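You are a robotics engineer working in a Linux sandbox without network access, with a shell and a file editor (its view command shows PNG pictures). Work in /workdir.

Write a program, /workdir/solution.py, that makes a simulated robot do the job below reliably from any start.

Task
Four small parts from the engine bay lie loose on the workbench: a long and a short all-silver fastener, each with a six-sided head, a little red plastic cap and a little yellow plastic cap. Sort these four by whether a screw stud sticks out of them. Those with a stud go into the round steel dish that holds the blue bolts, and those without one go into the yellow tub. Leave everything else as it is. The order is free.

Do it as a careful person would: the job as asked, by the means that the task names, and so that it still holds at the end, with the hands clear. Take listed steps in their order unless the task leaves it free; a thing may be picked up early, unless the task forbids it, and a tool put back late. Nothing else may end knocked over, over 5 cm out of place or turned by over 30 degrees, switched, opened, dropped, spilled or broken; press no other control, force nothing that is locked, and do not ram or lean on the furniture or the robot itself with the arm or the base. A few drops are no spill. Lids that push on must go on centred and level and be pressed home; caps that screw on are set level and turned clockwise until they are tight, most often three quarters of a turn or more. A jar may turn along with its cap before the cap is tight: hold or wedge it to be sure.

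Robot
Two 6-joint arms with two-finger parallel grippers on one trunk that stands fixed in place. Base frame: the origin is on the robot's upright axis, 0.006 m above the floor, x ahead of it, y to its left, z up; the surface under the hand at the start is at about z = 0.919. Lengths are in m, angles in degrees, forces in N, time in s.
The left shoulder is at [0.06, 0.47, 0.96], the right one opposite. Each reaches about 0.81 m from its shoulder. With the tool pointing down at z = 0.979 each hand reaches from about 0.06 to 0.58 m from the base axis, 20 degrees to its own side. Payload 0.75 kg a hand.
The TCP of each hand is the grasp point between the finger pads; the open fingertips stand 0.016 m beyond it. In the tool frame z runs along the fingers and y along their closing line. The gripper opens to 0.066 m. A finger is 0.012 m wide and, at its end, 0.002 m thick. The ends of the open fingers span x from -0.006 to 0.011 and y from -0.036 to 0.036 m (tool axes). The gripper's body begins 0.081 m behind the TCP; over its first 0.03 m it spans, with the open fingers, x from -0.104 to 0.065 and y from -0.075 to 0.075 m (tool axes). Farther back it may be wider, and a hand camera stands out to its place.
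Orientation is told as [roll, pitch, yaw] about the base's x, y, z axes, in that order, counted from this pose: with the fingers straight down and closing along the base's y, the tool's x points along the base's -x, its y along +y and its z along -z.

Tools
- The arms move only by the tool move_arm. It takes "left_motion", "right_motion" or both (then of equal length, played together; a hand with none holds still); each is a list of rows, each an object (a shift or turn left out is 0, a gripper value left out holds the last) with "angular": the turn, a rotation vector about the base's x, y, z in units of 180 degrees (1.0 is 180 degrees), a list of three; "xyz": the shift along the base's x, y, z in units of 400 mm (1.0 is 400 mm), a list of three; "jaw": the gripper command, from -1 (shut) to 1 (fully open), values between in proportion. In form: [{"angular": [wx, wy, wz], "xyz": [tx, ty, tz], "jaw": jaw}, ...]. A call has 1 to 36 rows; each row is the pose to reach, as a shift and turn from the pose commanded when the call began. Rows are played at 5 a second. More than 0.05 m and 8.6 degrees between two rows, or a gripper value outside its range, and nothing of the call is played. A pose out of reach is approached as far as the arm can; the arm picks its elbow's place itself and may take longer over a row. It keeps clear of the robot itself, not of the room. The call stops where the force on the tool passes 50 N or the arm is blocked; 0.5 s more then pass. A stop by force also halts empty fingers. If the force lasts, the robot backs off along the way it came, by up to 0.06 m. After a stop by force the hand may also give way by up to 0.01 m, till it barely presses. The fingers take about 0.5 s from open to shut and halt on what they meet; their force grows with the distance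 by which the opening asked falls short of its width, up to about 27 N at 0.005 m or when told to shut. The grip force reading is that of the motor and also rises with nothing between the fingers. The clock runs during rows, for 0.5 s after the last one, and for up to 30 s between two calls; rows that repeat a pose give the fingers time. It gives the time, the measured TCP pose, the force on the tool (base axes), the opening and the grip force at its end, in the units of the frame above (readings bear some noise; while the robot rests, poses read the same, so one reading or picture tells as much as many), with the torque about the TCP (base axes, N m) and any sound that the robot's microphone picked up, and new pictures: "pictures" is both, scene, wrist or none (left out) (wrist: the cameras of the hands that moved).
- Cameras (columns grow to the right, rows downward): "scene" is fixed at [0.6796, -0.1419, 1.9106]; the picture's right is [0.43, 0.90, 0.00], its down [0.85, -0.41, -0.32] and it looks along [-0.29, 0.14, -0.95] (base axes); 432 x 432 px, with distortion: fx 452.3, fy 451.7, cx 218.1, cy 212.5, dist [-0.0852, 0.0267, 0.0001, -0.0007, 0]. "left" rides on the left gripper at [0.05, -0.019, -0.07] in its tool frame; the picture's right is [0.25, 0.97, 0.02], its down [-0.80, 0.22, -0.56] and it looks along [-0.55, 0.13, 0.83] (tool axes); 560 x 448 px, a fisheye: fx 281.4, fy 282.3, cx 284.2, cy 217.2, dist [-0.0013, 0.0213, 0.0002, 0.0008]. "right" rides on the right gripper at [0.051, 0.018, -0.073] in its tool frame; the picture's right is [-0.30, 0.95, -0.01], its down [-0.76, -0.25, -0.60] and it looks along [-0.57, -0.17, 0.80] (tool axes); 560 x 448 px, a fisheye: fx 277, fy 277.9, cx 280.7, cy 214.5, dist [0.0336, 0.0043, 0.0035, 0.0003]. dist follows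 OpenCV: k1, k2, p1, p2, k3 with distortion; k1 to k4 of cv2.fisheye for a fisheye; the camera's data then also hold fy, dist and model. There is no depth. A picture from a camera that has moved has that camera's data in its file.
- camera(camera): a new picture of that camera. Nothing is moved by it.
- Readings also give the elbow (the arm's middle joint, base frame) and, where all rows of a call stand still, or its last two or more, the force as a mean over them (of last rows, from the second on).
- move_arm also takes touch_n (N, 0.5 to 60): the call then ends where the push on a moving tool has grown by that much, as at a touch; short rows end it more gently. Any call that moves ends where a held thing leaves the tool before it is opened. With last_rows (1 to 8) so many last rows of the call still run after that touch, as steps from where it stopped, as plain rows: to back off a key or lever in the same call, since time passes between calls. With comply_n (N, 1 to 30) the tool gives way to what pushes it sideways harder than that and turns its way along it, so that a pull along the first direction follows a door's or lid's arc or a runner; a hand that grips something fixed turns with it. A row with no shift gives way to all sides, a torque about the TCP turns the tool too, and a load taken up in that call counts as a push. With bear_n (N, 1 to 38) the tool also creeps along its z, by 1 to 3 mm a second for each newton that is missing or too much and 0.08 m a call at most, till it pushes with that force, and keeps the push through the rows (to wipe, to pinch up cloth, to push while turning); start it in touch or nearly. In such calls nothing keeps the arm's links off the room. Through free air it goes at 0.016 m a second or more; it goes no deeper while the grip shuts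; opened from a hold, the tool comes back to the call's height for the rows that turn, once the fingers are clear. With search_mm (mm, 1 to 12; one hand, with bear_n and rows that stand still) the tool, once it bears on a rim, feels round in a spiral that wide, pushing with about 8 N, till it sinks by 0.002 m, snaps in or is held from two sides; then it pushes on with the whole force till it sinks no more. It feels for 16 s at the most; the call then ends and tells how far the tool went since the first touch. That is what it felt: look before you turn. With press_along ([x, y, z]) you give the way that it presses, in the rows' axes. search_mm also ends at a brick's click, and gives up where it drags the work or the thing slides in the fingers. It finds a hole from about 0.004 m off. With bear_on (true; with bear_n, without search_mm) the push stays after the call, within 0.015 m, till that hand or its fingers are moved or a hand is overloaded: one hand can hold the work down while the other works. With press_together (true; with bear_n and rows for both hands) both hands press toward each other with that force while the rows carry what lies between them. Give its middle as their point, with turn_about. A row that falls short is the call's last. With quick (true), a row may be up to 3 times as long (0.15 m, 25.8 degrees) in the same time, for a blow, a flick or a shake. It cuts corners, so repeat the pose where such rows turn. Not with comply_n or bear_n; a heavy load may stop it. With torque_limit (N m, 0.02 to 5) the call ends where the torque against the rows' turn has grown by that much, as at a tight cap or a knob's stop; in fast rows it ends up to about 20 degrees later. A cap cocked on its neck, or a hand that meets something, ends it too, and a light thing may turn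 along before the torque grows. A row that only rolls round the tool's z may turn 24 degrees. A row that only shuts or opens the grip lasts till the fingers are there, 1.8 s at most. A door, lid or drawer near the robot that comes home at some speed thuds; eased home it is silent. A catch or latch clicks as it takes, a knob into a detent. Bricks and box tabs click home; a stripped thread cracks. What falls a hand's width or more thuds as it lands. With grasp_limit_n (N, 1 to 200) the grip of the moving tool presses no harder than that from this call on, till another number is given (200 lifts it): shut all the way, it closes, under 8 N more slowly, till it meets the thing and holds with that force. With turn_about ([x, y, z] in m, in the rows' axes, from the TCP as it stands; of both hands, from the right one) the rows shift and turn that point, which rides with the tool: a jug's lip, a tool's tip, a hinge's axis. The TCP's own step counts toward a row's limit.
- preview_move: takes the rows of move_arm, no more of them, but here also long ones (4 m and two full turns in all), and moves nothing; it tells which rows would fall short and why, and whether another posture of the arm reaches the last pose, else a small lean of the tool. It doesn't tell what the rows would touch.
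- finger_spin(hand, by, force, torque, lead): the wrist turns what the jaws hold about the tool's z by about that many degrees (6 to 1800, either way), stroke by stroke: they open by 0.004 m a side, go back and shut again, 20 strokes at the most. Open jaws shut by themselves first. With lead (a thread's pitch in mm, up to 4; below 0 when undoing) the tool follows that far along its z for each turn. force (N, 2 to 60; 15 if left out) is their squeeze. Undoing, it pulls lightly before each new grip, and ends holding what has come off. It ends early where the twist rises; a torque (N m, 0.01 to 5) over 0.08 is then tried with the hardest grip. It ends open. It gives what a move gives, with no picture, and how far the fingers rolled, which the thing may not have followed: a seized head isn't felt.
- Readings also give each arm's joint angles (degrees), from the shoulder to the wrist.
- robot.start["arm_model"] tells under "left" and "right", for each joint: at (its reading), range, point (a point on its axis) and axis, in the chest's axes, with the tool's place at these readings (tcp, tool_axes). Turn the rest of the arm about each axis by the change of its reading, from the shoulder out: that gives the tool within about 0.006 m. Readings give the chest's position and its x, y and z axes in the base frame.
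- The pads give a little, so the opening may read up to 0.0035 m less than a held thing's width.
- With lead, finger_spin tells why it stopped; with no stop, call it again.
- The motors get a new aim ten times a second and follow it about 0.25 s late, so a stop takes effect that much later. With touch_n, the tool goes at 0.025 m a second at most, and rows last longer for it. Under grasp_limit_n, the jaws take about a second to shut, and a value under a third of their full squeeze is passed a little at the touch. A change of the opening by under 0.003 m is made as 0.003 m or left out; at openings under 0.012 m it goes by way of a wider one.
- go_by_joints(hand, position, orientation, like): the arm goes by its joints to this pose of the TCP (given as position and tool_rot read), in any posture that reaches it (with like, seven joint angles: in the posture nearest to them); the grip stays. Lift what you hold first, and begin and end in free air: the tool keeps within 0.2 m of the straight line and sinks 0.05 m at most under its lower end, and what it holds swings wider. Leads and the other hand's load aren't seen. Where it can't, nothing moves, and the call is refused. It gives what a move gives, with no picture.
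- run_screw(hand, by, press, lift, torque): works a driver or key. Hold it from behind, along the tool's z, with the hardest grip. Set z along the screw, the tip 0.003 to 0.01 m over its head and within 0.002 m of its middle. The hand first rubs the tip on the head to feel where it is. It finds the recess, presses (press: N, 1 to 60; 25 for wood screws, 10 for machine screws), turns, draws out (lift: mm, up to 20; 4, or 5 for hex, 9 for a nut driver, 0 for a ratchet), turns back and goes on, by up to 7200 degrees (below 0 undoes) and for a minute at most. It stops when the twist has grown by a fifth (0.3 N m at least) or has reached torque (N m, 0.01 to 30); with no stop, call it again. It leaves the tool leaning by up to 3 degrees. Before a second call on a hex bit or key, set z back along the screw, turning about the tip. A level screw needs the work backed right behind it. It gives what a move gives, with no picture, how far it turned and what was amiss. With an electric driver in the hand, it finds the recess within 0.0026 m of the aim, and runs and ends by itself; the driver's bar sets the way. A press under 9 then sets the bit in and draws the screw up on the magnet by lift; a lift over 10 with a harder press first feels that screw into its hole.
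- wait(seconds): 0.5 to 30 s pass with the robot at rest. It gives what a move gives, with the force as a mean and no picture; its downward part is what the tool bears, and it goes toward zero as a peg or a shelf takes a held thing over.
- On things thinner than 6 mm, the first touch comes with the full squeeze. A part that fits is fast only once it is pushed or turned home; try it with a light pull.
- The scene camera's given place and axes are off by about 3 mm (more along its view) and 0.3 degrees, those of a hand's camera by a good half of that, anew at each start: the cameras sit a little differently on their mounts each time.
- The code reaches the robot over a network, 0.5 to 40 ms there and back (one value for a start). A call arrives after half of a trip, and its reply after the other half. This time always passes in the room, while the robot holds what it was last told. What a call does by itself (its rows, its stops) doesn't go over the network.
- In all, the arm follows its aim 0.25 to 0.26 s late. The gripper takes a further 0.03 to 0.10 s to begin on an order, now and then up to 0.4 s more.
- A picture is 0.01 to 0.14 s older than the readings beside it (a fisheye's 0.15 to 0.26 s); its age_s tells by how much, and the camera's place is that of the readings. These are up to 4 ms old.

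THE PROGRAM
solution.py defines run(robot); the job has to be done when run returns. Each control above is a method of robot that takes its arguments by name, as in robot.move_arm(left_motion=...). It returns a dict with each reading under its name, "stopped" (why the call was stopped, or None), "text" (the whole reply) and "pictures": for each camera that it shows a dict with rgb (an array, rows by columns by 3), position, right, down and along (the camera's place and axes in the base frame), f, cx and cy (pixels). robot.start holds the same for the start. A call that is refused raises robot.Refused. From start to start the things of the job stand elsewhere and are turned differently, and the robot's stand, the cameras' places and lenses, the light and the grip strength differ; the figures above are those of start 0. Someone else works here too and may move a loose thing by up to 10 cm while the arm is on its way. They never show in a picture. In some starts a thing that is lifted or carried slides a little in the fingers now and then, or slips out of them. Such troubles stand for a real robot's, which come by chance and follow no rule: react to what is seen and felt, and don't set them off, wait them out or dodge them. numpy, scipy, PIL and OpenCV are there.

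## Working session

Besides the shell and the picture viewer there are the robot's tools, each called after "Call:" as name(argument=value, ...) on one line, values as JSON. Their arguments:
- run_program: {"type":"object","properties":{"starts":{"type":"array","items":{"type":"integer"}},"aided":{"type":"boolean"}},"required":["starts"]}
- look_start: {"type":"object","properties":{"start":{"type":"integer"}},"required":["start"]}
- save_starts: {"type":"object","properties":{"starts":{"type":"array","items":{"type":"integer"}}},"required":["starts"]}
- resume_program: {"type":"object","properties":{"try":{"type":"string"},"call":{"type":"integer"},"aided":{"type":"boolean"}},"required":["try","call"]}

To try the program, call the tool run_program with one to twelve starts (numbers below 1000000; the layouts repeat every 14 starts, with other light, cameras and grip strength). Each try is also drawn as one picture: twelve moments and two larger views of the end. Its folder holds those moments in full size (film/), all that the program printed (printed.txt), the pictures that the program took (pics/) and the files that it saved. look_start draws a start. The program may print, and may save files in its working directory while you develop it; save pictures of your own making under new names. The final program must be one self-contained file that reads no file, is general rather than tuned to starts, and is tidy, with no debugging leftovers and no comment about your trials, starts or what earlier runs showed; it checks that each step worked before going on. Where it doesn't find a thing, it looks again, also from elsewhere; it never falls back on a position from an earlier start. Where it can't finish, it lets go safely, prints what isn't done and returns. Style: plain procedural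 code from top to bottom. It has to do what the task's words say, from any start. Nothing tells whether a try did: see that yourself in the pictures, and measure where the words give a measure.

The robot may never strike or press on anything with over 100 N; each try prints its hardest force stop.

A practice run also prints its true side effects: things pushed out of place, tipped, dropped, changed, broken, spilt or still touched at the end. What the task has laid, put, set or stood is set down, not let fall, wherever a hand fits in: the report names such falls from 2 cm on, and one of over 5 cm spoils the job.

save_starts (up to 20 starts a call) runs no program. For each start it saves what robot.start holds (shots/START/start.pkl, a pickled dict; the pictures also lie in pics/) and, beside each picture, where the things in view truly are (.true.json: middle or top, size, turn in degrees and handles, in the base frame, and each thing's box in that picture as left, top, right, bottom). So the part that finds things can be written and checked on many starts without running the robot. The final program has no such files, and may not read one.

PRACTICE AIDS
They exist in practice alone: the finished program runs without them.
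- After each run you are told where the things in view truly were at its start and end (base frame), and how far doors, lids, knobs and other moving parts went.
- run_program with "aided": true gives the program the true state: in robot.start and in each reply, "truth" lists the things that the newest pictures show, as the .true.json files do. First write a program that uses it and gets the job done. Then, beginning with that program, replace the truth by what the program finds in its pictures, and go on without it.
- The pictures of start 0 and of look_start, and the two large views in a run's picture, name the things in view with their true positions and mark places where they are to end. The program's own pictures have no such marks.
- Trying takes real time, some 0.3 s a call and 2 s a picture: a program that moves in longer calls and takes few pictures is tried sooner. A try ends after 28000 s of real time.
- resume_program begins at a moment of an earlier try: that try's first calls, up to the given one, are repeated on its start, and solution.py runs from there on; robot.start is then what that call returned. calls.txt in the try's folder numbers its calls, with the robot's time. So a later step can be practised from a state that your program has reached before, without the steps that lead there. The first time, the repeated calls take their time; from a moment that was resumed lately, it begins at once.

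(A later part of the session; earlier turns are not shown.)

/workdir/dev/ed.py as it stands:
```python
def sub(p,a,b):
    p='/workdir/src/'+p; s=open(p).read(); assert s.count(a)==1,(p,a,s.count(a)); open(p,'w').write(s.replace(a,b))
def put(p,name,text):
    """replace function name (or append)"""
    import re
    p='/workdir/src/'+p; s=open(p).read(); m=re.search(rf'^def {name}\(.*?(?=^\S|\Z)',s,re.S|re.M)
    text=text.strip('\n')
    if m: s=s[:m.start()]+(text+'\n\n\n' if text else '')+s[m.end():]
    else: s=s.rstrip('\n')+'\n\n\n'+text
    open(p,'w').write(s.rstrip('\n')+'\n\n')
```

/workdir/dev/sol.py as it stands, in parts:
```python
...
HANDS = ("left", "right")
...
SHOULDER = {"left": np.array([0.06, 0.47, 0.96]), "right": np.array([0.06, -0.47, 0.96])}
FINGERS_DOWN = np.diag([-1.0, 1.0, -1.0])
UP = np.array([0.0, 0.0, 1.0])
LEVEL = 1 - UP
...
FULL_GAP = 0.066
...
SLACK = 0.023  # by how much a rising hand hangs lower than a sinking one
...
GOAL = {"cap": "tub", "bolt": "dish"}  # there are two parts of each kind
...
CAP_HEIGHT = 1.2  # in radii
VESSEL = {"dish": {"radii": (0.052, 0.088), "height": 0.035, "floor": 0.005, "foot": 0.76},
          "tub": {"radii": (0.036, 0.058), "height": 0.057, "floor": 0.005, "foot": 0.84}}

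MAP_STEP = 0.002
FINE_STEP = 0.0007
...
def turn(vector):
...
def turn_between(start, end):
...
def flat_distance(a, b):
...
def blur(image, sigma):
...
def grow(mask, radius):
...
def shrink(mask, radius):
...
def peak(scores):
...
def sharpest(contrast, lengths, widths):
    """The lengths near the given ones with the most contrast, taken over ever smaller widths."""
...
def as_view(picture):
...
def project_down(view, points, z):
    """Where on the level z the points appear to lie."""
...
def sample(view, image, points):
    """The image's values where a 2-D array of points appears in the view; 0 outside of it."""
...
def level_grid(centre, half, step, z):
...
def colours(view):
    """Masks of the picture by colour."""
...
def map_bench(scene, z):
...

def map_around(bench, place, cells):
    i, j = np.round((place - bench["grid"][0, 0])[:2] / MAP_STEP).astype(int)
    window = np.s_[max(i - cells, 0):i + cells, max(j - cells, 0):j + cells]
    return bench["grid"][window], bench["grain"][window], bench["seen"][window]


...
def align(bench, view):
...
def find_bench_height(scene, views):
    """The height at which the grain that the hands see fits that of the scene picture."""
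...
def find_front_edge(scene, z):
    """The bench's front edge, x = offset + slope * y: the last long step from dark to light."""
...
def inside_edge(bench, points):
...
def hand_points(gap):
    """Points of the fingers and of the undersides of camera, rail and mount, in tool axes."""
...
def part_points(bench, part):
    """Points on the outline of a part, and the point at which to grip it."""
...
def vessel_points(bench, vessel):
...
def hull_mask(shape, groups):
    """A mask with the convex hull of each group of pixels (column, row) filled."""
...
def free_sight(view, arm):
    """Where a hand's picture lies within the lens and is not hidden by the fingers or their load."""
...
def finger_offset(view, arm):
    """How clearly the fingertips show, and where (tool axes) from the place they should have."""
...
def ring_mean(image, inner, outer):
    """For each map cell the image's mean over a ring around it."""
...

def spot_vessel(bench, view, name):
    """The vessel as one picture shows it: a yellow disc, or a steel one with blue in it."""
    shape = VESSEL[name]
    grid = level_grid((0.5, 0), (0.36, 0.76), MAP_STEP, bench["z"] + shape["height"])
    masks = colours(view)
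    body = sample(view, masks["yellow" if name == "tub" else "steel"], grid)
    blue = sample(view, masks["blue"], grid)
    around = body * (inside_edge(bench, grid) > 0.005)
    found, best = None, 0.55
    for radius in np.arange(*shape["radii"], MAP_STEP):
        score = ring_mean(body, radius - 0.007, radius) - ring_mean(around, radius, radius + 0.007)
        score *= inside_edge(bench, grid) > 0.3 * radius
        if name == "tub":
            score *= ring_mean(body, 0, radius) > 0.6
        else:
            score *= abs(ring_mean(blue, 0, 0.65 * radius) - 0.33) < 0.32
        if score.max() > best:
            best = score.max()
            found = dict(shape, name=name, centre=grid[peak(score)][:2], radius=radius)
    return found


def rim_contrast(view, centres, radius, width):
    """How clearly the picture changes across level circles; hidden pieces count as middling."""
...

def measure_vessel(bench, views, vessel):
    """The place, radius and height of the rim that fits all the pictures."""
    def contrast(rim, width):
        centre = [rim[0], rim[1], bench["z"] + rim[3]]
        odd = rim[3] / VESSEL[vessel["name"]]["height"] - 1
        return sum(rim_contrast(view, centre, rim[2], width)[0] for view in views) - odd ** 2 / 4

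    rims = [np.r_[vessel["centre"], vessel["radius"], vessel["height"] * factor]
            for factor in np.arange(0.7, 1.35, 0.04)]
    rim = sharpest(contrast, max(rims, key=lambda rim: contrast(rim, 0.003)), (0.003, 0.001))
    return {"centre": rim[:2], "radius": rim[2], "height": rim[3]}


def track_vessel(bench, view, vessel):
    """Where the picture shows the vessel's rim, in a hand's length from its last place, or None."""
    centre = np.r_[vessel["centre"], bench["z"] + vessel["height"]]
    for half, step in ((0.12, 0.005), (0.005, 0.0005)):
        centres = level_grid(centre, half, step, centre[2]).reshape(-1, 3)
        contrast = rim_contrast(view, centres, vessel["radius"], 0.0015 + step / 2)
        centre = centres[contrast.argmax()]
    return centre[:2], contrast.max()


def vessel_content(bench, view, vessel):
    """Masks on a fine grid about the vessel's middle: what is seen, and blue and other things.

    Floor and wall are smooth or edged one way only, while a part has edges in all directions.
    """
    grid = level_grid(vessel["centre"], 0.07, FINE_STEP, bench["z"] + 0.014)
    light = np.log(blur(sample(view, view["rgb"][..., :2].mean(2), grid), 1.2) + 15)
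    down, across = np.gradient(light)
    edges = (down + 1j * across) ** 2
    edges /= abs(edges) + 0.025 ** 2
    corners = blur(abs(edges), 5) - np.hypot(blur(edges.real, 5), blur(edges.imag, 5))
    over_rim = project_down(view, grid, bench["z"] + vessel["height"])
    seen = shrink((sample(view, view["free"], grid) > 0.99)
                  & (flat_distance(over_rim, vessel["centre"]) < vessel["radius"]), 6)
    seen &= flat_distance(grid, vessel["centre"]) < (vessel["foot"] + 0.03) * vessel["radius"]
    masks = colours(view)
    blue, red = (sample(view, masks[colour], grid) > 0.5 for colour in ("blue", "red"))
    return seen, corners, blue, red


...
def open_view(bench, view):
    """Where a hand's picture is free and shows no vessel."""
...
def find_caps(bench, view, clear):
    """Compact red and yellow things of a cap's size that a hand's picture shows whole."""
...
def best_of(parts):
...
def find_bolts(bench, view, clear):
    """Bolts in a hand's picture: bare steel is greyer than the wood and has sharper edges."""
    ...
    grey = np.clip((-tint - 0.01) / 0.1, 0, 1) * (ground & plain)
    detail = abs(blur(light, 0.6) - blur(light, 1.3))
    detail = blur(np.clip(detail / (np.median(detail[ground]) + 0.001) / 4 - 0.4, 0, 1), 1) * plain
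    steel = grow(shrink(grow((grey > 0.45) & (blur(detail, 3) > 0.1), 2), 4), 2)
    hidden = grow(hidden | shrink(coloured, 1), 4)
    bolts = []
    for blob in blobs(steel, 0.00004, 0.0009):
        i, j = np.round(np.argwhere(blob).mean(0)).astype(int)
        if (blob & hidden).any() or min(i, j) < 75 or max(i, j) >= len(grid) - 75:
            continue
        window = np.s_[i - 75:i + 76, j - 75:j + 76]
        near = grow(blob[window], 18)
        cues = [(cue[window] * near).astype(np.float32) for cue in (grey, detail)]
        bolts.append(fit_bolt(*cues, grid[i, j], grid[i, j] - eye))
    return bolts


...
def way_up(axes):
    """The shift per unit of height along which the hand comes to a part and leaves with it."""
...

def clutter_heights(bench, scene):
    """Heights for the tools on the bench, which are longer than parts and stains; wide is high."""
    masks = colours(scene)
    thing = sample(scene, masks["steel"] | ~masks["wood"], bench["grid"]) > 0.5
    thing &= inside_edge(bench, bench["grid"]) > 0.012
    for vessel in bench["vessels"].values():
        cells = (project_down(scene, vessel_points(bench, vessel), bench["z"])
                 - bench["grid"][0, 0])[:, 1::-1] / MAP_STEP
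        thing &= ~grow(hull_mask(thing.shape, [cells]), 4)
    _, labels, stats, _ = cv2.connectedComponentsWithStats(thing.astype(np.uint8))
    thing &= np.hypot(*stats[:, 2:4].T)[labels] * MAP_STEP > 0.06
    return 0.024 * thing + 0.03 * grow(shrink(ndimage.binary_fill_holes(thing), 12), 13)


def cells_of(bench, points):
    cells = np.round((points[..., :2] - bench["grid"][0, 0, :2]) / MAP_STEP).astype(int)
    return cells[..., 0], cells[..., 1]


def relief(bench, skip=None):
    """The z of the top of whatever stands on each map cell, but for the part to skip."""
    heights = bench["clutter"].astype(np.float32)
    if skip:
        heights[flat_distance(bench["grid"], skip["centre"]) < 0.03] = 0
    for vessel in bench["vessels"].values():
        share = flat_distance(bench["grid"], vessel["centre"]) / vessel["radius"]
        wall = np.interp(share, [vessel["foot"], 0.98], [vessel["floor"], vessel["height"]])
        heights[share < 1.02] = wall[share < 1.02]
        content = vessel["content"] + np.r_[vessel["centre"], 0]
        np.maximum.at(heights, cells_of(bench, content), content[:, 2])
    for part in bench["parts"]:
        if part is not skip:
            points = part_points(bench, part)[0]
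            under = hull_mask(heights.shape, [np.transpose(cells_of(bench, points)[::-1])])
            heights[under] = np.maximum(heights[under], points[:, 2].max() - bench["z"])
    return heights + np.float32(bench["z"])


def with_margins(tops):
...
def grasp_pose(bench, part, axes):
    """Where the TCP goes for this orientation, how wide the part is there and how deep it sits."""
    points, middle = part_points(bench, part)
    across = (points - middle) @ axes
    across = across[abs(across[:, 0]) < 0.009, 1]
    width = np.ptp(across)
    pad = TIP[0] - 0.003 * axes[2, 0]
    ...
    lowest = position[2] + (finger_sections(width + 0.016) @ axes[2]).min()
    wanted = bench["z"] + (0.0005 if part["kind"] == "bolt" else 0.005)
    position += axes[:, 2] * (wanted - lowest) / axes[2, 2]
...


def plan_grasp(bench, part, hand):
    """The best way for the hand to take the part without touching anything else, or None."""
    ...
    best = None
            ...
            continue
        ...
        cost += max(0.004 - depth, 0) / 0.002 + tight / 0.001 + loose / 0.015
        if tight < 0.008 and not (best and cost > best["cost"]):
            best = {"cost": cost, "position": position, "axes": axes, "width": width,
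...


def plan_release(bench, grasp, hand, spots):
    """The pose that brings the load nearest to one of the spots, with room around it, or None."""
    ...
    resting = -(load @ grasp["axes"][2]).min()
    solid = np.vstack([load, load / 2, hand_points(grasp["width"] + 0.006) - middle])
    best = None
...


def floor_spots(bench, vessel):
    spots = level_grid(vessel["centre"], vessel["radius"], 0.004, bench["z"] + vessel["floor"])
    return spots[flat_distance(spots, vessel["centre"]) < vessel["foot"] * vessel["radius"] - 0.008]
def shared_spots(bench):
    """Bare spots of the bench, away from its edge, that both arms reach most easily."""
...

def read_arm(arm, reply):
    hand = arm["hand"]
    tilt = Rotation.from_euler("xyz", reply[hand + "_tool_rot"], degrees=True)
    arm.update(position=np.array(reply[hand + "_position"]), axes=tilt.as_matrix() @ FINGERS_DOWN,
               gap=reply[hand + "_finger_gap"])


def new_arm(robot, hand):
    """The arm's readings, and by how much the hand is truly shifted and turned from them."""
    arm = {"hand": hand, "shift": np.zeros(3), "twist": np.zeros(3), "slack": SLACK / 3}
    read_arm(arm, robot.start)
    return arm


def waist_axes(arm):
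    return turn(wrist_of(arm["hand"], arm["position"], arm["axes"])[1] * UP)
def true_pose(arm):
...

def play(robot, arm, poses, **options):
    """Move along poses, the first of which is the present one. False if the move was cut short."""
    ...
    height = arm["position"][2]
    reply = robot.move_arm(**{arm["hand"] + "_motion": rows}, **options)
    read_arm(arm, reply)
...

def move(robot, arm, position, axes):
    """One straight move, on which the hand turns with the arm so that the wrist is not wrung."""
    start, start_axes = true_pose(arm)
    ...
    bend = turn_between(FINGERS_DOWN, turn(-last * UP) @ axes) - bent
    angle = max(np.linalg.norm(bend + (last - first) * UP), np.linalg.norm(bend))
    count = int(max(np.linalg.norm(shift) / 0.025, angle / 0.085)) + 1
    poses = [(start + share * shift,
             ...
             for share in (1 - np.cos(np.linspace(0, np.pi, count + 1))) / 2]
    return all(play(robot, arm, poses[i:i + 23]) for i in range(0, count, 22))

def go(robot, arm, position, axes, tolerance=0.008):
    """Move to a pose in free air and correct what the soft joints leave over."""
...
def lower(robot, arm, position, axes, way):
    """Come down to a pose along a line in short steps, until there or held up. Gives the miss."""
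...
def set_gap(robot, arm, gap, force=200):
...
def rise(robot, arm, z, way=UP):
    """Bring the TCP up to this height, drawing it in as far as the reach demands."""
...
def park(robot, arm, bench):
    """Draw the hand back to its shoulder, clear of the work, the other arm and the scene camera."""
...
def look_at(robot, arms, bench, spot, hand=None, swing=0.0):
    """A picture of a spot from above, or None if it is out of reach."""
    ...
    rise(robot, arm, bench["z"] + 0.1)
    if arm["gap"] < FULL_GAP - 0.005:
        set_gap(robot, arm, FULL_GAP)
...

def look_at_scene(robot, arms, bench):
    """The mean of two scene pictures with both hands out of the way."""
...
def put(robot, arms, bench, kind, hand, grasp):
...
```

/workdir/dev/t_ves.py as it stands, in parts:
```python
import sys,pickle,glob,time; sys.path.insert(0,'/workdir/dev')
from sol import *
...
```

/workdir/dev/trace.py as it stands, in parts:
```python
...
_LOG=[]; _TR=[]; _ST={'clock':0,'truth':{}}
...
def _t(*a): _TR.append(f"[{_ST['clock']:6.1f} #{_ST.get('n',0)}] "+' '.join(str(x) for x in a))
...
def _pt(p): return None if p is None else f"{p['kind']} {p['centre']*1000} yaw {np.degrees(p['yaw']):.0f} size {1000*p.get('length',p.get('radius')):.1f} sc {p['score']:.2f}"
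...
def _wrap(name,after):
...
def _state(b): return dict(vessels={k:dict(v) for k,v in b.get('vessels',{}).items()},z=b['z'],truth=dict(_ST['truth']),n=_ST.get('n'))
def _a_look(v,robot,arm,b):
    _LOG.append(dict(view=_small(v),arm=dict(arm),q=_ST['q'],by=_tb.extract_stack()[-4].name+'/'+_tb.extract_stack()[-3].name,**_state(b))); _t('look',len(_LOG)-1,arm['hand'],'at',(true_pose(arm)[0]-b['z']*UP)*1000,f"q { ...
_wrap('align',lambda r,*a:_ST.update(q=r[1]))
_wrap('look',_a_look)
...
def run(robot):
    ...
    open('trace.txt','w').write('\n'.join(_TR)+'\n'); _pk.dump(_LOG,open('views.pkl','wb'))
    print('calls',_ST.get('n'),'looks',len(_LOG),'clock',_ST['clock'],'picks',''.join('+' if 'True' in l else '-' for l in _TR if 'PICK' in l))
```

```bash
cd /workdir && cat > /tmp/e.py <<'EOF'
import sys; sys.path.insert(0,'/workdir/dev')
from ed import *
sub('a_head.py','''VESSEL = {"dish": {"radii": (0.052, 0.088), "height": 0.035, "floor": 0.005, "foot": 0.76},
          "tub": {"radii": (0.036, 0.058), "height": 0.057, "floor": 0.005, "foot": 0.84}}
''','''VESSEL = {"dish": {"radii": (0.052, 0.088), "height": 0.035, "foot": 0.76, "contrast": 0.4},
          "tub": {"radii": (0.036, 0.058), "height": 0.057, "foot": 0.84, "contrast": 0.49}}
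FLOOR = 0.005  # thickness of a vessel's floor
CONTENT = 0.023  # height over the bench of what lies in a vessel
HINT, LIKELY, SURE = 0.6, 0.67, 0.75  # how well a picture fits a part
''')
put('e_things.py','spot_vessel','''
def spot_vessel(bench, view, name):
    """The vessel as one picture shows it: a yellow disc, or a steel one with blue in it."""
    shape = VESSEL[name]
    grid = level_grid((0.5, 0), (0.36, 0.76), MAP_STEP, bench["z"] + shape["height"])
    masks = colours(view)
    body = sample(view, masks["yellow" if name == "tub" else "steel"] & view["free"], grid)
    blue = sample(view, masks["blue"], grid)
    around = body * (inside_edge(bench, grid) > 0.005)
    found, best = None, 0.55
    for radius in np.arange(*shape["radii"], MAP_STEP):
        score = ring_mean(body, radius - 0.007, radius) - ring_mean(around, radius, radius + 0.007)
        score *= inside_edge(bench, grid) > 0.3 * radius
        if name == "tub":
            score *= ring_mean(body, 0, radius) > 0.6
        else:
            score *= abs(ring_mean(blue, 0, 0.65 * radius) - 0.33) < 0.32
        if score.max() > best:
            best = score.max()
            found = dict(shape, name=name, centre=grid[peak(score)][:2], radius=radius,
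                         measured=False, content=np.zeros((0, 2)), laid=np.zeros((0, 2)))
    return found
''')
put('e_things.py','measure_vessel','''
def measure_vessel(bench, views, vessel):
    """Fit the place, radius and height of the vessel's rim to all the pictures."""
    def contrast(rim, width):
        centre = [rim[0], rim[1], bench["z"] + rim[3]]
        odd = rim[3] / vessel["height"] - 1
        return sum(rim_contrast(view, centre, rim[2], width)[0] for view in views) - odd ** 2 / 4

    rims = [np.r_[vessel["centre"], vessel["radius"], vessel["height"] * factor]
            for factor in np.arange(0.7, 1.35, 0.04)]
    rim = sharpest(contrast, max(rims, key=lambda rim: contrast(rim, 0.003)), (0.003, 0.001))
    vessel.update(centre=rim[:2], radius=rim[2], height=rim[3], measured=True)
''')
put('e_things.py','track_vessel','''
def track_vessel(bench, view, vessel):
    """Follow the vessel's rim to where a hand's picture shows it; a far shift must show clearly."""
    centre = np.r_[vessel["centre"], bench["z"] + vessel["height"]]
    for half, step in ((0.12, 0.005), (0.005, 0.0005)):
        centres = level_grid(centre, half, step, centre[2]).reshape(-1, 3)
        contrast = rim_contrast(view, centres, vessel["radius"], 0.0015 + step / 2)
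        centre = centres[contrast.argmax()]
    needed = vessel["contrast"] * (0.75 if flat_distance(centre, vessel["centre"]) < 0.006 else 1)
    vessel["seen"] = contrast.max() > needed
    if vessel["seen"]:
        vessel["centre"] = centre[:2]
''')
put('e_things.py','vessel_content','''
def note_content(bench, view, vessel):
    """Enter where things lie in the vessel. Gives the area of those that were not there before.

    Floor and wall are smooth or edged one way only, while a part has edges in all directions.
    """
    grid = level_grid(vessel["centre"], vessel["radius"], FINE_STEP, bench["z"] + 0.014)
    over_rim = project_down(view, grid, bench["z"] + vessel["height"])
    seen = shrink((sample(view, view["free"], grid) > 0.99)
                  & (flat_distance(over_rim, vessel["centre"]) < vessel["radius"]), 6)
    seen &= flat_distance(grid, vessel["centre"]) < (vessel["foot"] + 0.03) * vessel["radius"]
    light = np.log(blur(sample(view, view["rgb"][..., :2].mean(2), grid), 1.2) + 15)
    down, across = np.gradient(light)
    edges = (down + 1j * across) ** 2
    edges /= abs(edges) + 0.025 ** 2
    corners = blur(abs(edges), 5) - np.hypot(blur(edges.real, 5), blur(edges.imag, 5))
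    masks = colours(view)
    blue, red = (shrink(sample(view, masks[name], grid) > 0.5, 2) for name in ("blue", "red"))
    other = shrink(ndimage.binary_fill_holes((corners > 0.22) & ~grow(blue, 10) & seen), 3)
    other = grow(other & ~grow(blue, 10) | red, 3) & seen
    offsets = grid[..., :2] - vessel["centre"]
    known = np.zeros_like(seen)
    known[tuple(np.round((vessel["content"] - offsets[0, 0]) / FINE_STEP).astype(int).T)] = True
    vessel["content"] = offsets[np.where(seen, other | grow(blue, 2), known)]
    return (other & ~grow(known, 2)).sum() * FINE_STEP ** 2
''')
put('e_things.py','sighting','''
def sighting(bench, kind, place):
    """The known part of this kind that lies at the place, or None."""
    return best_of(part for part in bench["parts"]
                   if part["kind"] == kind and flat_distance(part["centre"], place) < 0.03)


def forget(bench, kind, place):
    bench["parts"] = [part for part in bench["parts"]
                      if part["kind"] != kind or flat_distance(part["centre"], place) > 0.03]


def in_plain_sight(bench, view, clear, place):
    around = level_grid(place, 0.03, 0.005, bench["z"] + 0.005)
    return flat_distance(place, view["position"]) < 0.13 and sample(view, clear, around).min() > 0.5


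def note_parts(bench, view):
    """Enter the parts that a hand's picture shows on the bench, and drop those that are gone."""
    clear = open_view(bench, view)
    bench["parts"] = [part for part in bench["parts"]
                      if not in_plain_sight(bench, view, clear, part["centre"])]
    found = find_caps(bench, view, clear) + find_bolts(bench, view, clear)
    for part in sorted(found, key=lambda part: part["score"]):
        part["score"] -= bench["doubt"][cells_of(bench, part["centre"])]
        if part["score"] > HINT:
            forget(bench, part["kind"], part["centre"])
            bench["parts"].append(part)
''')
sub('e_things.py','''        if (blob & hidden).any() or min(i, j) < 75 or max(i, j) >= len(grid) - 75:
            continue
''','''        whole = not (blob & hidden).any() and 75 <= min(i, j) and max(i, j) < len(grid) - 75
        if not whole or inside_edge(bench, grid[blob]).max() < 0.006:
            continue
''')
put('f_plan.py','cells_of','')
sub('c_locate.py','''def map_around(bench, place, cells):
    i, j = np.round((place - bench["grid"][0, 0])[:2] / MAP_STEP).astype(int)
''','''def cells_of(bench, points):
    cells = np.round((points[..., :2] - bench["grid"][0, 0, :2]) / MAP_STEP).astype(int)
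    return cells[..., 0], cells[..., 1]


def map_around(bench, place, cells):
    i, j = cells_of(bench, place)
''')
put('f_plan.py','clutter_heights','''
def map_clutter(bench):
    """Mark the tools on the bench, which are longer than parts and stains. Wide ones may be tall.

    What looks like a part on or beside a tool, or off the scene picture, is doubted.
    """
    scene, grid = bench["scene"], bench["grid"]
    masks = colours(scene)
    on_bench = inside_edge(bench, grid) > 0.012
    thing = (sample(scene, masks["steel"] | ~masks["wood"], grid) > 0.5) & on_bench
    for vessel in bench["vessels"].values():
        outline = project_down(scene, vessel_points(bench, vessel), bench["z"])
        thing &= ~grow(cells_under(bench, outline), 4)
    _, labels, stats, _ = cv2.connectedComponentsWithStats(thing.astype(np.uint8))
    thing &= np.hypot(*stats[:, 2:4].T)[labels] * MAP_STEP > 0.06
    wide = grow(blur(thing, 10) > 0.6, 6)
    unknown = (sample(scene, scene["free"], grid) < 0.5) & on_bench
    bench.update(clutter=0.024 * thing + 0.03 * wide, maybe_tall=wide | unknown,
                 doubt=0.15 * (grow(thing, 12) | unknown) + 0.3 * shrink(wide, 6))


def cells_under(bench, points):
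    return hull_mask(bench["grid"].shape, [np.transpose(cells_of(bench, points)[::-1])])
''')
put('f_plan.py','relief','''
def relief(bench, skip=None):
    """The z of the top of whatever stands on each map cell, but for the part to skip."""
    heights = bench["clutter"].astype(np.float32)
    if skip:
        heights[grow(cells_under(bench, part_points(bench, skip)[0]), 5)] = 0
    for vessel in bench["vessels"].values():
        share = flat_distance(bench["grid"], vessel["centre"]) / vessel["radius"]
        wall = np.interp(share, [vessel["foot"], 0.98], [FLOOR, vessel["height"]])
        heights[share < 1.02] = wall[share < 1.02]
        filled = cells_of(bench, np.vstack([vessel["content"], vessel["laid"]]) + vessel["centre"])
        heights[filled] = np.maximum(heights[filled], CONTENT)
    for part in bench["parts"]:
        if part is not skip and part["score"] > SURE:
            points = part_points(bench, part)[0]
            under = cells_under(bench, points)
            heights[under] = np.maximum(heights[under], points[:, 2].max() - bench["z"])
    return heights + np.float32(bench["z"])
''')
sub('f_plan.py','''(0.0005 if part["kind"] == "bolt" else 0.005)''','''(0.0005 if part["kind"] == "bolt" else 0.4 * CAP_HEIGHT * part["radius"])''')
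sub('f_plan.py','if tight < 0.008 and not','if tight < 0.025 and not')
sub('f_plan.py','hand_points(grasp["width"] + 0.006)','hand_points(grasp["width"] + 0.008)')
sub('f_plan.py','bench["z"] + vessel["floor"])','bench["z"] + FLOOR)')
put('f_plan.py','lookouts','''
def lookouts(bench, near):
    """Spots from which the hands can view the bench, clear of what may be tall, nearest first."""
    room = ndimage.distance_transform_edt(~bench["maybe_tall"]) * MAP_STEP
    spots = bench["grid"][(room > 0.09) & (abs(inside_edge(bench, bench["grid"]) - 0.22) < 0.19)]
    chosen = []
    while len(spots):
        chosen.append(spots[flat_distance(spots, near).argmin(), :2])
        spots = spots[flat_distance(spots, chosen[-1]) > 0.11]
    return chosen
''')

put('g_motion.py','read_arm','''
def read_arm(arm, reply):
    hand = arm["hand"]
    tilt = Rotation.from_euler("xyz", reply[hand + "_tool_rot"], degrees=True)
    arm.update(position=np.array(reply[hand + "_position"]), axes=tilt.as_matrix() @ FINGERS_DOWN,
               gap=reply[hand + "_finger_gap"])
    if arm["grasp"] and arm["gap"] < 0.3 * arm["grasp"]["width"]:
        arm.update(grasp=None, let_go_at=arm["position"])
''')
put('g_motion.py','new_arm','''
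def new_arm(robot, hand):
    """The arm's readings, and by how much the hand is truly shifted and turned from them."""
    arm = {"hand": hand, "shift": np.zeros(3), "twist": np.zeros(3), "slack": SLACK / 3,
           "finger_offsets": [], "grasp": None}
    read_arm(arm, robot.start)
    return arm
''')
sub('g_motion.py','''    read_arm(arm, reply)
    lost =''','''    read_arm(arm, robot.wait(seconds=1.0) if reply["stopped"] else reply)
    lost =''')
sub('g_motion.py','''    angle = max(np.linalg.norm(bend + (last - first) * UP), np.linalg.norm(bend))
''','''    angle = np.linalg.norm(bend) + abs(last - first)
''')
sub('g_motion.py','''    return all(play(robot, arm, poses[i:i + 23]) for i in range(0, count, 22))''','''    rows = count // (count // 34 + 1) + 1
    return all(play(robot, arm, poses[i:i + rows + 1]) for i in range(0, count, rows))''')
sub('g_motion.py','''def play(robot, arm, poses, **options):''','''def play(robot, arm, poses):''')
sub('g_motion.py','''rows}, **options)''','''rows})''')
sub('g_motion.py','''        move(robot, arm, position, axes)
    return np''','''        if not move(robot, arm, position, axes):
            return False
    return np''')
put('g_motion.py','look','''
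def hand_picture(robot, arm):
    read_arm(arm, robot.wait(seconds=0.5))
    return as_view(robot.camera(camera=arm["hand"])["pictures"][arm["hand"]])


def locate(robot, arm, bench):
    """A picture from the hand at its true pose, from which the arm's error is learnt anew."""
    read = hand_picture(robot, arm)
    if arm["gap"] > FULL_GAP - 0.001:
        contrast, offset = finger_offset(read, arm)
        if contrast > 0.22:
            arm["finger_offsets"].append(offset)
    if arm["finger_offsets"]:
        read["position"] -= arm["axes"] @ np.median(arm["finger_offsets"], axis=0)
    read["free"] = free_sight(read, arm)
    position, axes = true_pose(arm)
    error, lever = axes @ arm["axes"].T, read["position"] - arm["position"]
    expected = dict(read, axes=error @ read["axes"], position=position + error @ lever)
    view, quality = align(bench, expected)
    twist = turn_between(read["axes"], view["axes"])
    shift = view["position"] - turn(twist) @ lever - arm["position"]
    if quality < 0.42 or np.linalg.norm(twist) > 0.2 or np.linalg.norm(shift) > 0.045:
        return expected
    arm.update(shift=waist_axes(arm).T @ shift, twist=waist_axes(arm).T @ twist)
    return view


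def look(robot, arm, bench):
    """A picture from the hand, by which the places of vessels and parts are brought up to date."""
    view = locate(robot, arm, bench)
    for vessel in bench["vessels"].values():
        track_vessel(bench, view, vessel)
    note_parts(bench, view)
    return view
''')
sub('g_motion.py','''    if arm["gap"] < FULL_GAP - 0.005:''','''    if not arm["grasp"] and arm["gap"] < FULL_GAP - 0.001:''')
EOF
python /tmp/e.py && cat > src/h_job.py <<'EOF'

# ---------------------------------------------------------------- the job

def first_survey(robot, arms):
    """The bench with its height, from the first pictures or from farther forward; else None."""
    pictures = robot.start["pictures"]
    z = find_bench_height(as_view(pictures["scene"]), [as_view(pictures[hand]) for hand in HANDS])
    for x in (0.36, 0.44):
        if z is None:
            for hand, arm in arms.items():
                go(robot, arm, np.r_[x, SHOULDER[hand][1] / 2, arm["position"][2]], FINGERS_DOWN)
            views = [hand_picture(robot, arm) for arm in arms.values()]
            z = find_bench_height(scene_picture(robot), views)
    return z and {"z": z, "vessels": {}, "parts": []}


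def survey(robot, arms, bench):
    """Map the bench, its vessels and tools anew, with both hands out of the scene camera's way."""
    for arm in arms.values():
        park(robot, arm, bench)
    scene = scene_picture(robot)
    bench.update(map_bench(scene, bench["z"]), scene=scene, edge=find_front_edge(scene, bench["z"]))
    for name in VESSEL:
        spotted, known = spot_vessel(bench, scene, name), bench["vessels"].get(name)
        if spotted and not (known and flat_distance(spotted["centre"], known["centre"]) < 0.012):
            bench["vessels"][name] = spotted
    map_clutter(bench)


def find_vessel(robot, arms, bench, name):
    """Measure a vessel from close by, unless that is done. Whether it was found."""
    for spot in lookouts(bench, (0.45, 0)):
        vessel = bench["vessels"].get(name)
        if vessel and vessel["measured"]:
            return True
        place = vessel["centre"] if vessel else spot
        view = look_at(robot, arms, bench, place)
        if vessel and view and vessel["seen"]:
            if flat_distance(vessel["centre"], place) < 0.012:
                measure_vessel(bench, [bench["scene"], view], vessel)
                note_content(bench, view, vessel)
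            else:
                survey(robot, arms, bench)
            continue
        bench["vessels"].pop(name, None)
        spotted = view and spot_vessel(bench, view, name)
        if spotted:
            bench["vessels"][name] = spotted
            map_clutter(bench)
    return False


def inspect_vessel(robot, arms, bench, vessel, hand=None):
    """Look into the vessel. Gives the area of what is new in it, or None if it is not seen."""
    view = look_at(robot, arms, bench, vessel["centre"], hand)
    return note_content(bench, view, vessel) if view and vessel["seen"] else None


def search(robot, arms, bench, kind, spots, passed, needed=SURE, swing=0.0):
    """A part that fits well from right above, or None. Hints are followed first, then the spots."""
    passed = list(passed)
    while True:
        hints = [part["centre"] for part in sorted(bench["parts"], key=lambda part: -part["score"])
                 if part["kind"] == kind]
        left = [spot for spot in hints + spots
                if all(flat_distance(spot, other) > 0.02 for other in passed)]
        if not left:
            return None
        passed.append(left[0])
        forget(bench, kind, left[0])
        look_at(robot, arms, bench, left[0], swing=swing)
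        part = sighting(bench, kind, left[0])
        if part and part["score"] > needed:
            return part


def choose_hand(bench, part, vessel):
    """The hand that takes the part best, counting a change of hands on the way against it."""
    spots = floor_spots(bench, vessel)
    costs = {}
    for hand in HANDS:
        grasp = plan_grasp(bench, part, hand)
        if grasp:
            costs[hand] = grasp["cost"] + (0 if plan_release(bench, grasp, hand, spots) else 1.5)
    return min(costs, key=costs.get, default=None)


def hover_over_part(robot, arm, bench, part):
    """Look and correct until the hand stands over its grasp of the part. Gives that, or None."""
    for _ in range(5):
        part = sighting(bench, part["kind"], part["centre"])
        grasp = part and plan_grasp(bench, part, arm["hand"])
        if not grasp:
            return None
        hover = grasp["position"] + 0.08 * way_up(grasp["axes"])
        if is_near(arm, hover, grasp["axes"]):
            return grasp
        go(robot, arm, hover, grasp["axes"])
        look(robot, arm, bench)
    return None


def pick(robot, arms, bench, part, hand):
    """Take the part up. Whether the fingers closed on it."""
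    arm = arms[hand]
    look_at(robot, arms, bench, part["centre"], hand)
    grasp = hover_over_part(robot, arm, bench, part)
    if not grasp:
        return False
    forget(bench, part["kind"], part["centre"])
    way = way_up(grasp["axes"])
    set_gap(robot, arm, grasp["width"] + 0.016)
    if lower(robot, arm, grasp["position"], grasp["axes"], way)[2] < 0.008:
        set_gap(robot, arm, 0, 9 if part["kind"] == "cap" else 200)
    gripped = 0.3 * grasp["width"] < arm["gap"] < grasp["width"] + 0.005
    if gripped:
        arm["grasp"] = dict(grasp, width=arm["gap"])
    else:
        set_gap(robot, arm, grasp["width"] + 0.016)
    rise(robot, arm, bench["z"] + 0.105, way)
    return gripped


def set_down(robot, arm, bench, position, axes):
    """Lower the load until it rests, free it by opening a little and draw the fingers up."""
    lower(robot, arm, position, axes, UP)
    if arm["grasp"]:
        held = arm["gap"]
        arm.update(grasp=None, let_go_at=position)
        set_gap(robot, arm, held + 0.009)
        set_gap(robot, arm, arm["gap"] - 0.0035)
    rise(robot, arm, bench["z"] + 0.1)


def put_in_vessel(robot, arms, bench, vessel, hand):
    """Lay the load in a free place of the vessel, if this hand reaches one and sees the rim."""
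    arm = arms[hand]
    grasp = arm["grasp"]
    for _ in range(3):
        if not arm["grasp"] or not plan_release(bench, grasp, hand, floor_spots(bench, vessel)):
            return
        inspect_vessel(robot, arms, bench, vessel, hand)
        release = plan_release(bench, grasp, hand, floor_spots(bench, vessel))
        if not (release and arm["grasp"]):
            return
        offset = release["position"] - np.r_[vessel["centre"], 0]
        go(robot, arm, release["position"] * LEVEL + (bench["z"] + 0.1) * UP, release["axes"])
        look(robot, arm, bench)
        position = offset + np.r_[vessel["centre"], 0]
        if arm["grasp"] and vessel["seen"] and flat_distance(position, release["position"]) < 0.006:
            set_down(robot, arm, bench, position, release["axes"])
            load = offset + grasp["load"] @ release["axes"].T
            vessel["laid"] = np.vstack([vessel["laid"], load[:, :2]])


def put_on_bench(robot, arm, bench):
    """Lay the load where both hands reach it, or else back where it was taken."""
    release = plan_release(bench, arm["grasp"], arm["hand"], shared_spots(bench)) or arm["grasp"]
    go(robot, arm, release["position"] * LEVEL + (bench["z"] + 0.1) * UP, release["axes"])
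    look(robot, arm, bench)
    if arm["grasp"]:
        set_down(robot, arm, bench, release["position"], release["axes"])


def sort_parts(robot, arms, bench, kind):
    """Bring the two parts of a kind into their vessel. Gives how many were seen to arrive."""
    arrived, out_of_reach, near = 0, [], None
    for _ in range(14):
        survey(robot, arms, bench)
        found = {name: find_vessel(robot, arms, bench, name) for name in VESSEL}
        if not found[GOAL[kind]]:
            print(f"The {GOAL[kind]} was not found.")
            break
        vessel = bench["vessels"][GOAL[kind]]
        middle = np.mean([other["centre"] for other in bench["vessels"].values()], axis=0)
        spots = lookouts(bench, middle if near is None else near) if arrived < 2 else []
        part = search(robot, arms, bench, kind, spots, out_of_reach)
        if not part and arrived < 2:
            part = search(robot, arms, bench, kind, spots, out_of_reach, LIKELY, swing=0.9)
        if not part:
            break
        hand, near = choose_hand(bench, part, vessel), part["centre"]
        if not hand:
            out_of_reach.append(near)
        elif pick(robot, arms, bench, part, hand):
            put_in_vessel(robot, arms, bench, vessel, hand)
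            if arms[hand]["grasp"]:
                put_on_bench(robot, arms[hand], bench)
            near = arms[hand]["let_go_at"]
            if flat_distance(near, vessel["centre"]) > vessel["radius"] + 0.04:
                look_at(robot, arms, bench, near)
            elif (inspect_vessel(robot, arms, bench, vessel) or 0) > 0.00003:
                arrived, near = arrived + 1, None
    return arrived


def run(robot):
    arms = {hand: new_arm(robot, hand) for hand in HANDS}
    bench = first_survey(robot, arms)
    if not bench:
        print("Not done: the bench was not found, so nothing is sorted.")
        return
    for kind, name in GOAL.items():
        missing = 2 - sort_parts(robot, arms, bench, kind)
        if missing > 0:
            print(f"Not done: {missing} of the 2 {kind}s not seen to arrive in the {name}.")
        else:
            print(f"Both {kind}s are in the {name}.")
    for arm in arms.values():
        park(robot, arm, bench)
EOF
cat > /tmp/e.py <<'EOF'
import sys; sys.path.insert(0,'/workdir/dev')
from ed import *
put('g_motion.py','look_at_scene','')
sub('g_motion.py','def hand_picture(','''def scene_picture(robot):
    """The mean of two scene pictures, which has less noise than one."""
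    first, second = (as_view(robot.camera(camera="scene")["pictures"]["scene"]) for _ in range(2))
    return dict(first, rgb=(first["rgb"] + second["rgb"]) / 2)


def hand_picture(''')
sub('g_motion.py','def play(','''def is_near(arm, position, axes):
    now, now_axes = true_pose(arm)
    return (flat_distance(now, position) < 0.012 and abs(now[2] - position[2]) < 0.025
            and np.linalg.norm(turn_between(now_axes, axes)) < 0.35)


def play(''')
s=open('/workdir/dev/trace.py').read()
import re
s=re.sub(r"_wrap\('look_at_scene'.*\n","_wrap('survey',lambda v,r,a,b:(_LOG.append(dict(view=b['scene'],by='scene',**_state(b))),_t('scene',len(_LOG)-1,{k:v['centre']*1000 for k,v in b['vessels'].items()})))\n",s)
s=re.sub(r"_wrap\('note_parts'.*\n","_wrap('note_content',lambda r,b,v,x:_t('  content',x['name'],'new mm2',round(r*1e6)))\n",s)
s=s.replace("'gap',arm['gap'])\n_wrap('align'","'gap',arm['gap'],{k:x['centre']*1000 for k,x in b['vessels'].items() if x['seen']},f\"{_ST['dt']:.1f}s\"); _t('  known',[_pt(p) for p in b['parts']])\n_wrap('align'")
s=re.sub(r"_wrap\('measure_vessel'.*\n","_wrap('measure_vessel',lambda _,b,v,r:_t('  vessel',(r['name'],r['centre']*1000,round(r['radius']*1000,1),round(r['height']*1000,1))))\n",s)
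s=re.sub(r"_wrap\('put'.*\n","_wrap('put_in_vessel',lambda r,*a,**k:_t('PUT'))\n_wrap('put_on_bench',lambda r,*a,**k:_t('RELAY'))\n_wrap('search',lambda r,*a,**k:_t('SEARCH',_pt(r)))\n",s)
s=s.replace("for l in _TR if 'PICK' in l))","for l in _TR if 'PICK' in l),'relays',sum('RELAY' in l for l in _TR),'stops',sum('!!' in l for l in _TR))")
open('/workdir/dev/trace.py','w').write(s)
EOF
python /tmp/e.py && dev/build.sh dev/trace.py && python -c "import solution" && (python -m pyflakes dev/sol.py 2>&1 | head)
```

```text
python3.13: No module named pyflakes
```

Call:
run_program(starts=[2,4,5,9], aided=true)

```text
start 2: the program ran to its end; ended at 269 s after 198 calls; force stops 0; side effects: none; picture: runs/008_start2/film.png
truly, at the start (base frame, m): long flange bolt middle [0.281, 0.065, 0.915], turned 63.0 degrees; steel bolt dish middle [0.334, 0.314, 0.927], turned 99.0 degrees; flange bolt middle [0.449, 0.025, 0.914], turned -33.0 degrees; red blanking cap middle [0.377, -0.039, 0.917], turned 89.0 degrees; yellow bolt tub middle [0.469, -0.264, 0.939], turned 85.0 degrees; yellow blanking cap middle [0.381, 0.13, 0.915], turned 63.0 degrees; blue wing bolt middle [0.302, 0.308, 0.92], turned 99.0 degrees; blue wing bolt middle [0.324, 0.308, 0.92], turned 99.0 degrees; blue wing bolt middle [0.345, 0.314, 0.92], turned 99.0 degrees; blue wing bolt middle [0.367, 0.314, 0.92], turned 99.0 degrees; brake fluid test pen middle [0.582, 0.071, 0.918], turned -132.0 degrees; relay tester key middle [0.652, 0.226, 0.94], slid to -0.0 (shut 0.0, open 0.002); black charger clamp middle [0.637, -0.073, 0.917], turned -127.0 degrees; fuse tester key middle [0.618, 0.401, 0.94], slid to -0.0 (shut 0.0, open 0.002)
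truly, at the end (base frame, m): long flange bolt middle [0.326, 0.278, 0.92], turned -178.0 degrees; steel bolt dish middle [0.334, 0.314, 0.927], turned 99.0 degrees; flange bolt middle [0.326, 0.352, 0.918], turned 48.0 degrees; red blanking cap middle [0.471, -0.266, 0.935], turned 75.0 degrees; yellow bolt tub middle [0.471, -0.264, 0.939], turned 85.0 degrees; blue wing bolt middle [0.302, 0.308, 0.92], turned 99.0 degrees; blue wing bolt middle [0.324, 0.308, 0.92], turned 99.0 degrees; blue wing bolt middle [0.345, 0.314, 0.92], turned 99.0 degrees; blue wing bolt middle [0.367, 0.314, 0.92], turned 99.0 degrees; bench vice screw bar middle [0.289, -0.839, 0.957], turned to 0.0 degrees (shut 0.0, open 200.0); bench vice jaw middle [0.367, -0.837, 0.982], slid to 0.0 (shut 0.0, open 0.084)
truly, parts that move: relay tester key slides from 0 (shut) to 2 (open) mm: -0 at the start, -0 to -0 on the way, -0 at the end; fuse tester key slides from 0 (shut) to 2 (open) mm: -0 at the start, -0 to -0 on the way, -0 at the end; bench vice screw bar turns from 0 (shut) to 200 (open) degrees: 0 at the start, 0 to 0 on the way, 0 at the end; bench vice jaw slides from 0 (shut) to 84 (open) mm: 0 at the start, 0 to 0 on the way, 0 at the end; charger dial turns from -60 (shut) to 60 (open) degrees: -60 at the start, -60 to -60 on the way, -60 at the end; test pen key slides from 0 (shut) to 2 (open) mm: -0 at the start, -0 to -0 on the way, -0 at the end
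Both caps are in the tub.
Both bolts are in the dish.
calls 198 looks 35 clock 269.1 picks ++++ relays 0 stops 0

start 4: the program ran to its end; ended at 716 s after 553 calls; force stops 0; side effects: none; picture: runs/008_start4/film.png
truly, at the start (base frame, m): long flange bolt middle [0.4, 0.052, 0.94], turned 178.0 degrees; steel bolt dish middle [0.536, 0.09, 0.951], turned 119.0 degrees; flange bolt middle [0.519, -0.1, 0.938], turned 138.0 degrees; red blanking cap middle [0.396, -0.259, 0.942], turned 172.0 degrees; yellow bolt tub middle [0.489, -0.263, 0.961], turned -23.0 degrees; yellow blanking cap middle [0.611, -0.049, 0.941], turned 55.0 degrees; blue wing bolt middle [0.504, 0.07, 0.945], turned 119.0 degrees; blue wing bolt middle [0.528, 0.079, 0.945], turned 119.0 degrees; blue wing bolt middle [0.548, 0.095, 0.945], turned 119.0 degrees
truly, at the end (base frame, m): long flange bolt middle [0.509, 0.121, 0.945], turned 169.0 degrees; steel bolt dish middle [0.536, 0.091, 0.951], turned 119.0 degrees; flange bolt middle [0.526, 0.052, 0.943], turned -176.0 degrees; red blanking cap middle [0.486, -0.289, 0.946], turned -134.0 degrees; yellow bolt tub middle [0.489, -0.263, 0.961], turned -23.0 degrees; yellow blanking cap middle [0.484, -0.262, 0.944], turned 45.0 degrees
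truly, parts that move: relay tester key slides from 0 (shut) to 2 (open) mm: -0 at the start, -0 to -0 on the way, -0 at the end; fuse tester key slides from 0 (shut) to 2 (open) mm: -0 at the start, -0 to -0 on the way, -0 at the end; middle workbench drawer slides from 0 (shut) to 607 (open) mm: 0 at the start, 0 to 0 on the way, 0 at the end; test pen key slides from 0 (shut) to 2 (open) mm: -0 at the start, -0 to -0 on the way, -0 at the end
Both caps are in the tub.
Both bolts are in the dish.
calls 553 looks 96 clock 716.3 picks +++++++++ relays 5 stops 0

start 5: the program ran to its end; ended at 327 s after 232 calls; force stops 0; side effects: none; picture: runs/008_start5/film.png
truly, at the start (base frame, m): long flange bolt middle [0.509, -0.042, 0.922], turned 59.0 degrees; steel bolt dish middle [0.527, 0.133, 0.933], turned 119.0 degrees; flange bolt middle [0.644, -0.184, 0.92], turned 8.0 degrees; red blanking cap middle [0.338, -0.191, 0.923], turned 165.0 degrees; yellow bolt tub middle [0.542, -0.248, 0.943], turned 170.0 degrees; yellow blanking cap middle [0.375, -0.093, 0.922], turned 41.0 degrees; brake fluid test pen middle [0.635, -0.07, 0.925], turned -55.0 degrees; new blue fifteen amp fuse middle [0.647, 0.345, 0.931], turned -76.0 degrees; blue wing bolt middle [0.495, 0.114, 0.926], turned 119.0 degrees; fifteen amp spare fuse holder middle [0.647, 0.345, 0.921], turned -76.0 degrees; new air filter middle [0.686, 0.535, 0.946], turned 92.0 degrees
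truly, at the end (base frame, m): long flange bolt middle [0.518, 0.091, 0.936], turned 80.0 degrees; steel bolt dish middle [0.527, 0.133, 0.933], turned 119.0 degrees; flange bolt middle [0.485, 0.108, 0.931], turned 16.0 degrees; red blanking cap middle [0.545, -0.243, 0.927], turned -152.0 degrees; yellow bolt tub middle [0.544, -0.247, 0.943], turned 170.0 degrees; yellow blanking cap middle [0.536, -0.25, 0.943], turned 26.0 degrees
truly, parts that move: fuse tester key slides from 0 (shut) to 2 (open) mm: -0 at the start, -0 to -0 on the way, -0 at the end; relay tester key slides from 0 (shut) to 2 (open) mm: -0 at the start, -0 to -0 on the way, -0 at the end; test pen key slides from 0 (shut) to 2 (open) mm: -0 at the start, -0 to -0 on the way, -0 at the end; middle workbench drawer slides from 0 (shut) to 602 (open) mm: 0 at the start, 0 to 0 on the way, 0 at the end; bath start key slides from 0 (shut) to 2 (open) mm: -0 at the start, -0 to -0 on the way, -0 at the end; charger dial turns from -60 (shut) to 60 (open) degrees: -60 at the start, -60 to -60 on the way, -60 at the end
Both caps are in the tub.
Both bolts are in the dish.
calls 232 looks 44 clock 326.9 picks ++++ relays 0 stops 0

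start 9: the program ran to its end; ended at 322 s after 237 calls; force stops 0; side effects: none; picture: runs/008_start9/film.png
truly, at the start (base frame, m): long flange bolt middle [0.356, 0.032, 0.815], turned 48.0 degrees; steel bolt dish middle [0.357, 0.253, 0.825], turned -133.0 degrees; flange bolt middle [0.369, -0.136, 0.814], turned 45.0 degrees; red blanking cap middle [0.289, -0.046, 0.816], turned -14.0 degrees; yellow bolt tub middle [0.314, -0.204, 0.836], turned 55.0 degrees; yellow blanking cap middle [0.419, -0.072, 0.815], turned 37.0 degrees; blue wing bolt middle [0.38, 0.233, 0.819], turned -133.0 degrees; blue wing bolt middle [0.368, 0.25, 0.819], turned -133.0 degrees; blue wing bolt middle [0.35, 0.261, 0.819], turned -133.0 degrees; blue wing bolt middle [0.338, 0.278, 0.819], turned -133.0 degrees; brake fluid test pen middle [0.46, 0.043, 0.818], turned -100.0 degrees; black charger clamp middle [0.54, -0.155, 0.817], turned -89.0 degrees; red charger clamp middle [0.527, -0.292, 0.817], turned -123.0 degrees; relay tester key middle [0.548, 0.205, 0.837], slid to -0.0 (shut 0.0, open 0.001); fuse tester key middle [0.476, 0.344, 0.837], slid to -0.0 (shut 0.0, open 0.001); relay tester middle [0.578, 0.206, 0.828], turned -89.0 degrees
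truly, at the end (base frame, m): long flange bolt middle [0.33, 0.229, 0.819], turned 145.0 degrees; steel bolt dish middle [0.357, 0.253, 0.825], turned -133.0 degrees; flange bolt middle [0.373, 0.277, 0.818], turned -134.0 degrees; red blanking cap middle [0.335, -0.21, 0.82], turned -103.0 degrees; yellow bolt tub middle [0.313, -0.206, 0.836], turned 55.0 degrees; yellow blanking cap middle [0.304, -0.209, 0.819], turned -10.0 degrees; blue wing bolt middle [0.338, 0.278, 0.819], turned -133.0 degrees; blue wing bolt middle [0.35, 0.261, 0.819], turned -133.0 degrees; bench vice jaw middle [0.204, -0.781, 0.875], slid to 0.0 (shut 0.0, open 0.075); blue wing bolt middle [0.368, 0.25, 0.819], turned -133.0 degrees; fuse tester key middle [0.476, 0.344, 0.837], slid to -0.0 (shut 0.0, open 0.001); blue wing bolt middle [0.38, 0.233, 0.819], turned -133.0 degrees; bench vice screw bar middle [0.134, -0.782, 0.853], turned to 0.0 degrees (shut 0.0, open 200.0); fuse tester middle [0.502, 0.358, 0.828], turned -61.0 degrees; red charger clamp middle [0.527, -0.292, 0.817], turned -123.0 degrees
truly, parts that move: relay tester key slides from 0 (shut) to 1 (open) mm: -0 at the start, -0 to -0 on the way, -0 at the end; fuse tester key slides from 0 (shut) to 1 (open) mm: -0 at the start, -0 to -0 on the way, -0 at the end; bench vice jaw slides from 0 (shut) to 75 (open) mm: 0 at the start, 0 to 0 on the way, 0 at the end; bath start key slides from 0 (shut) to 1 (open) mm: -0 at the start, -0 to -0 on the way, -0 at the end; test pen key slides from 0 (shut) to 1 (open) mm: -0 at the start, -0 to -0 on the way, -0 at the end; bench vice screw bar turns from 0 (shut) to 200 (open) degrees: 0 at the start, 0 to 0 on the way, 0 at the end
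Both caps are in the tub.
Both bolts are in the dish.
calls 237 looks 43 clock 321.7 picks +++++ relays 1 stops 0
```

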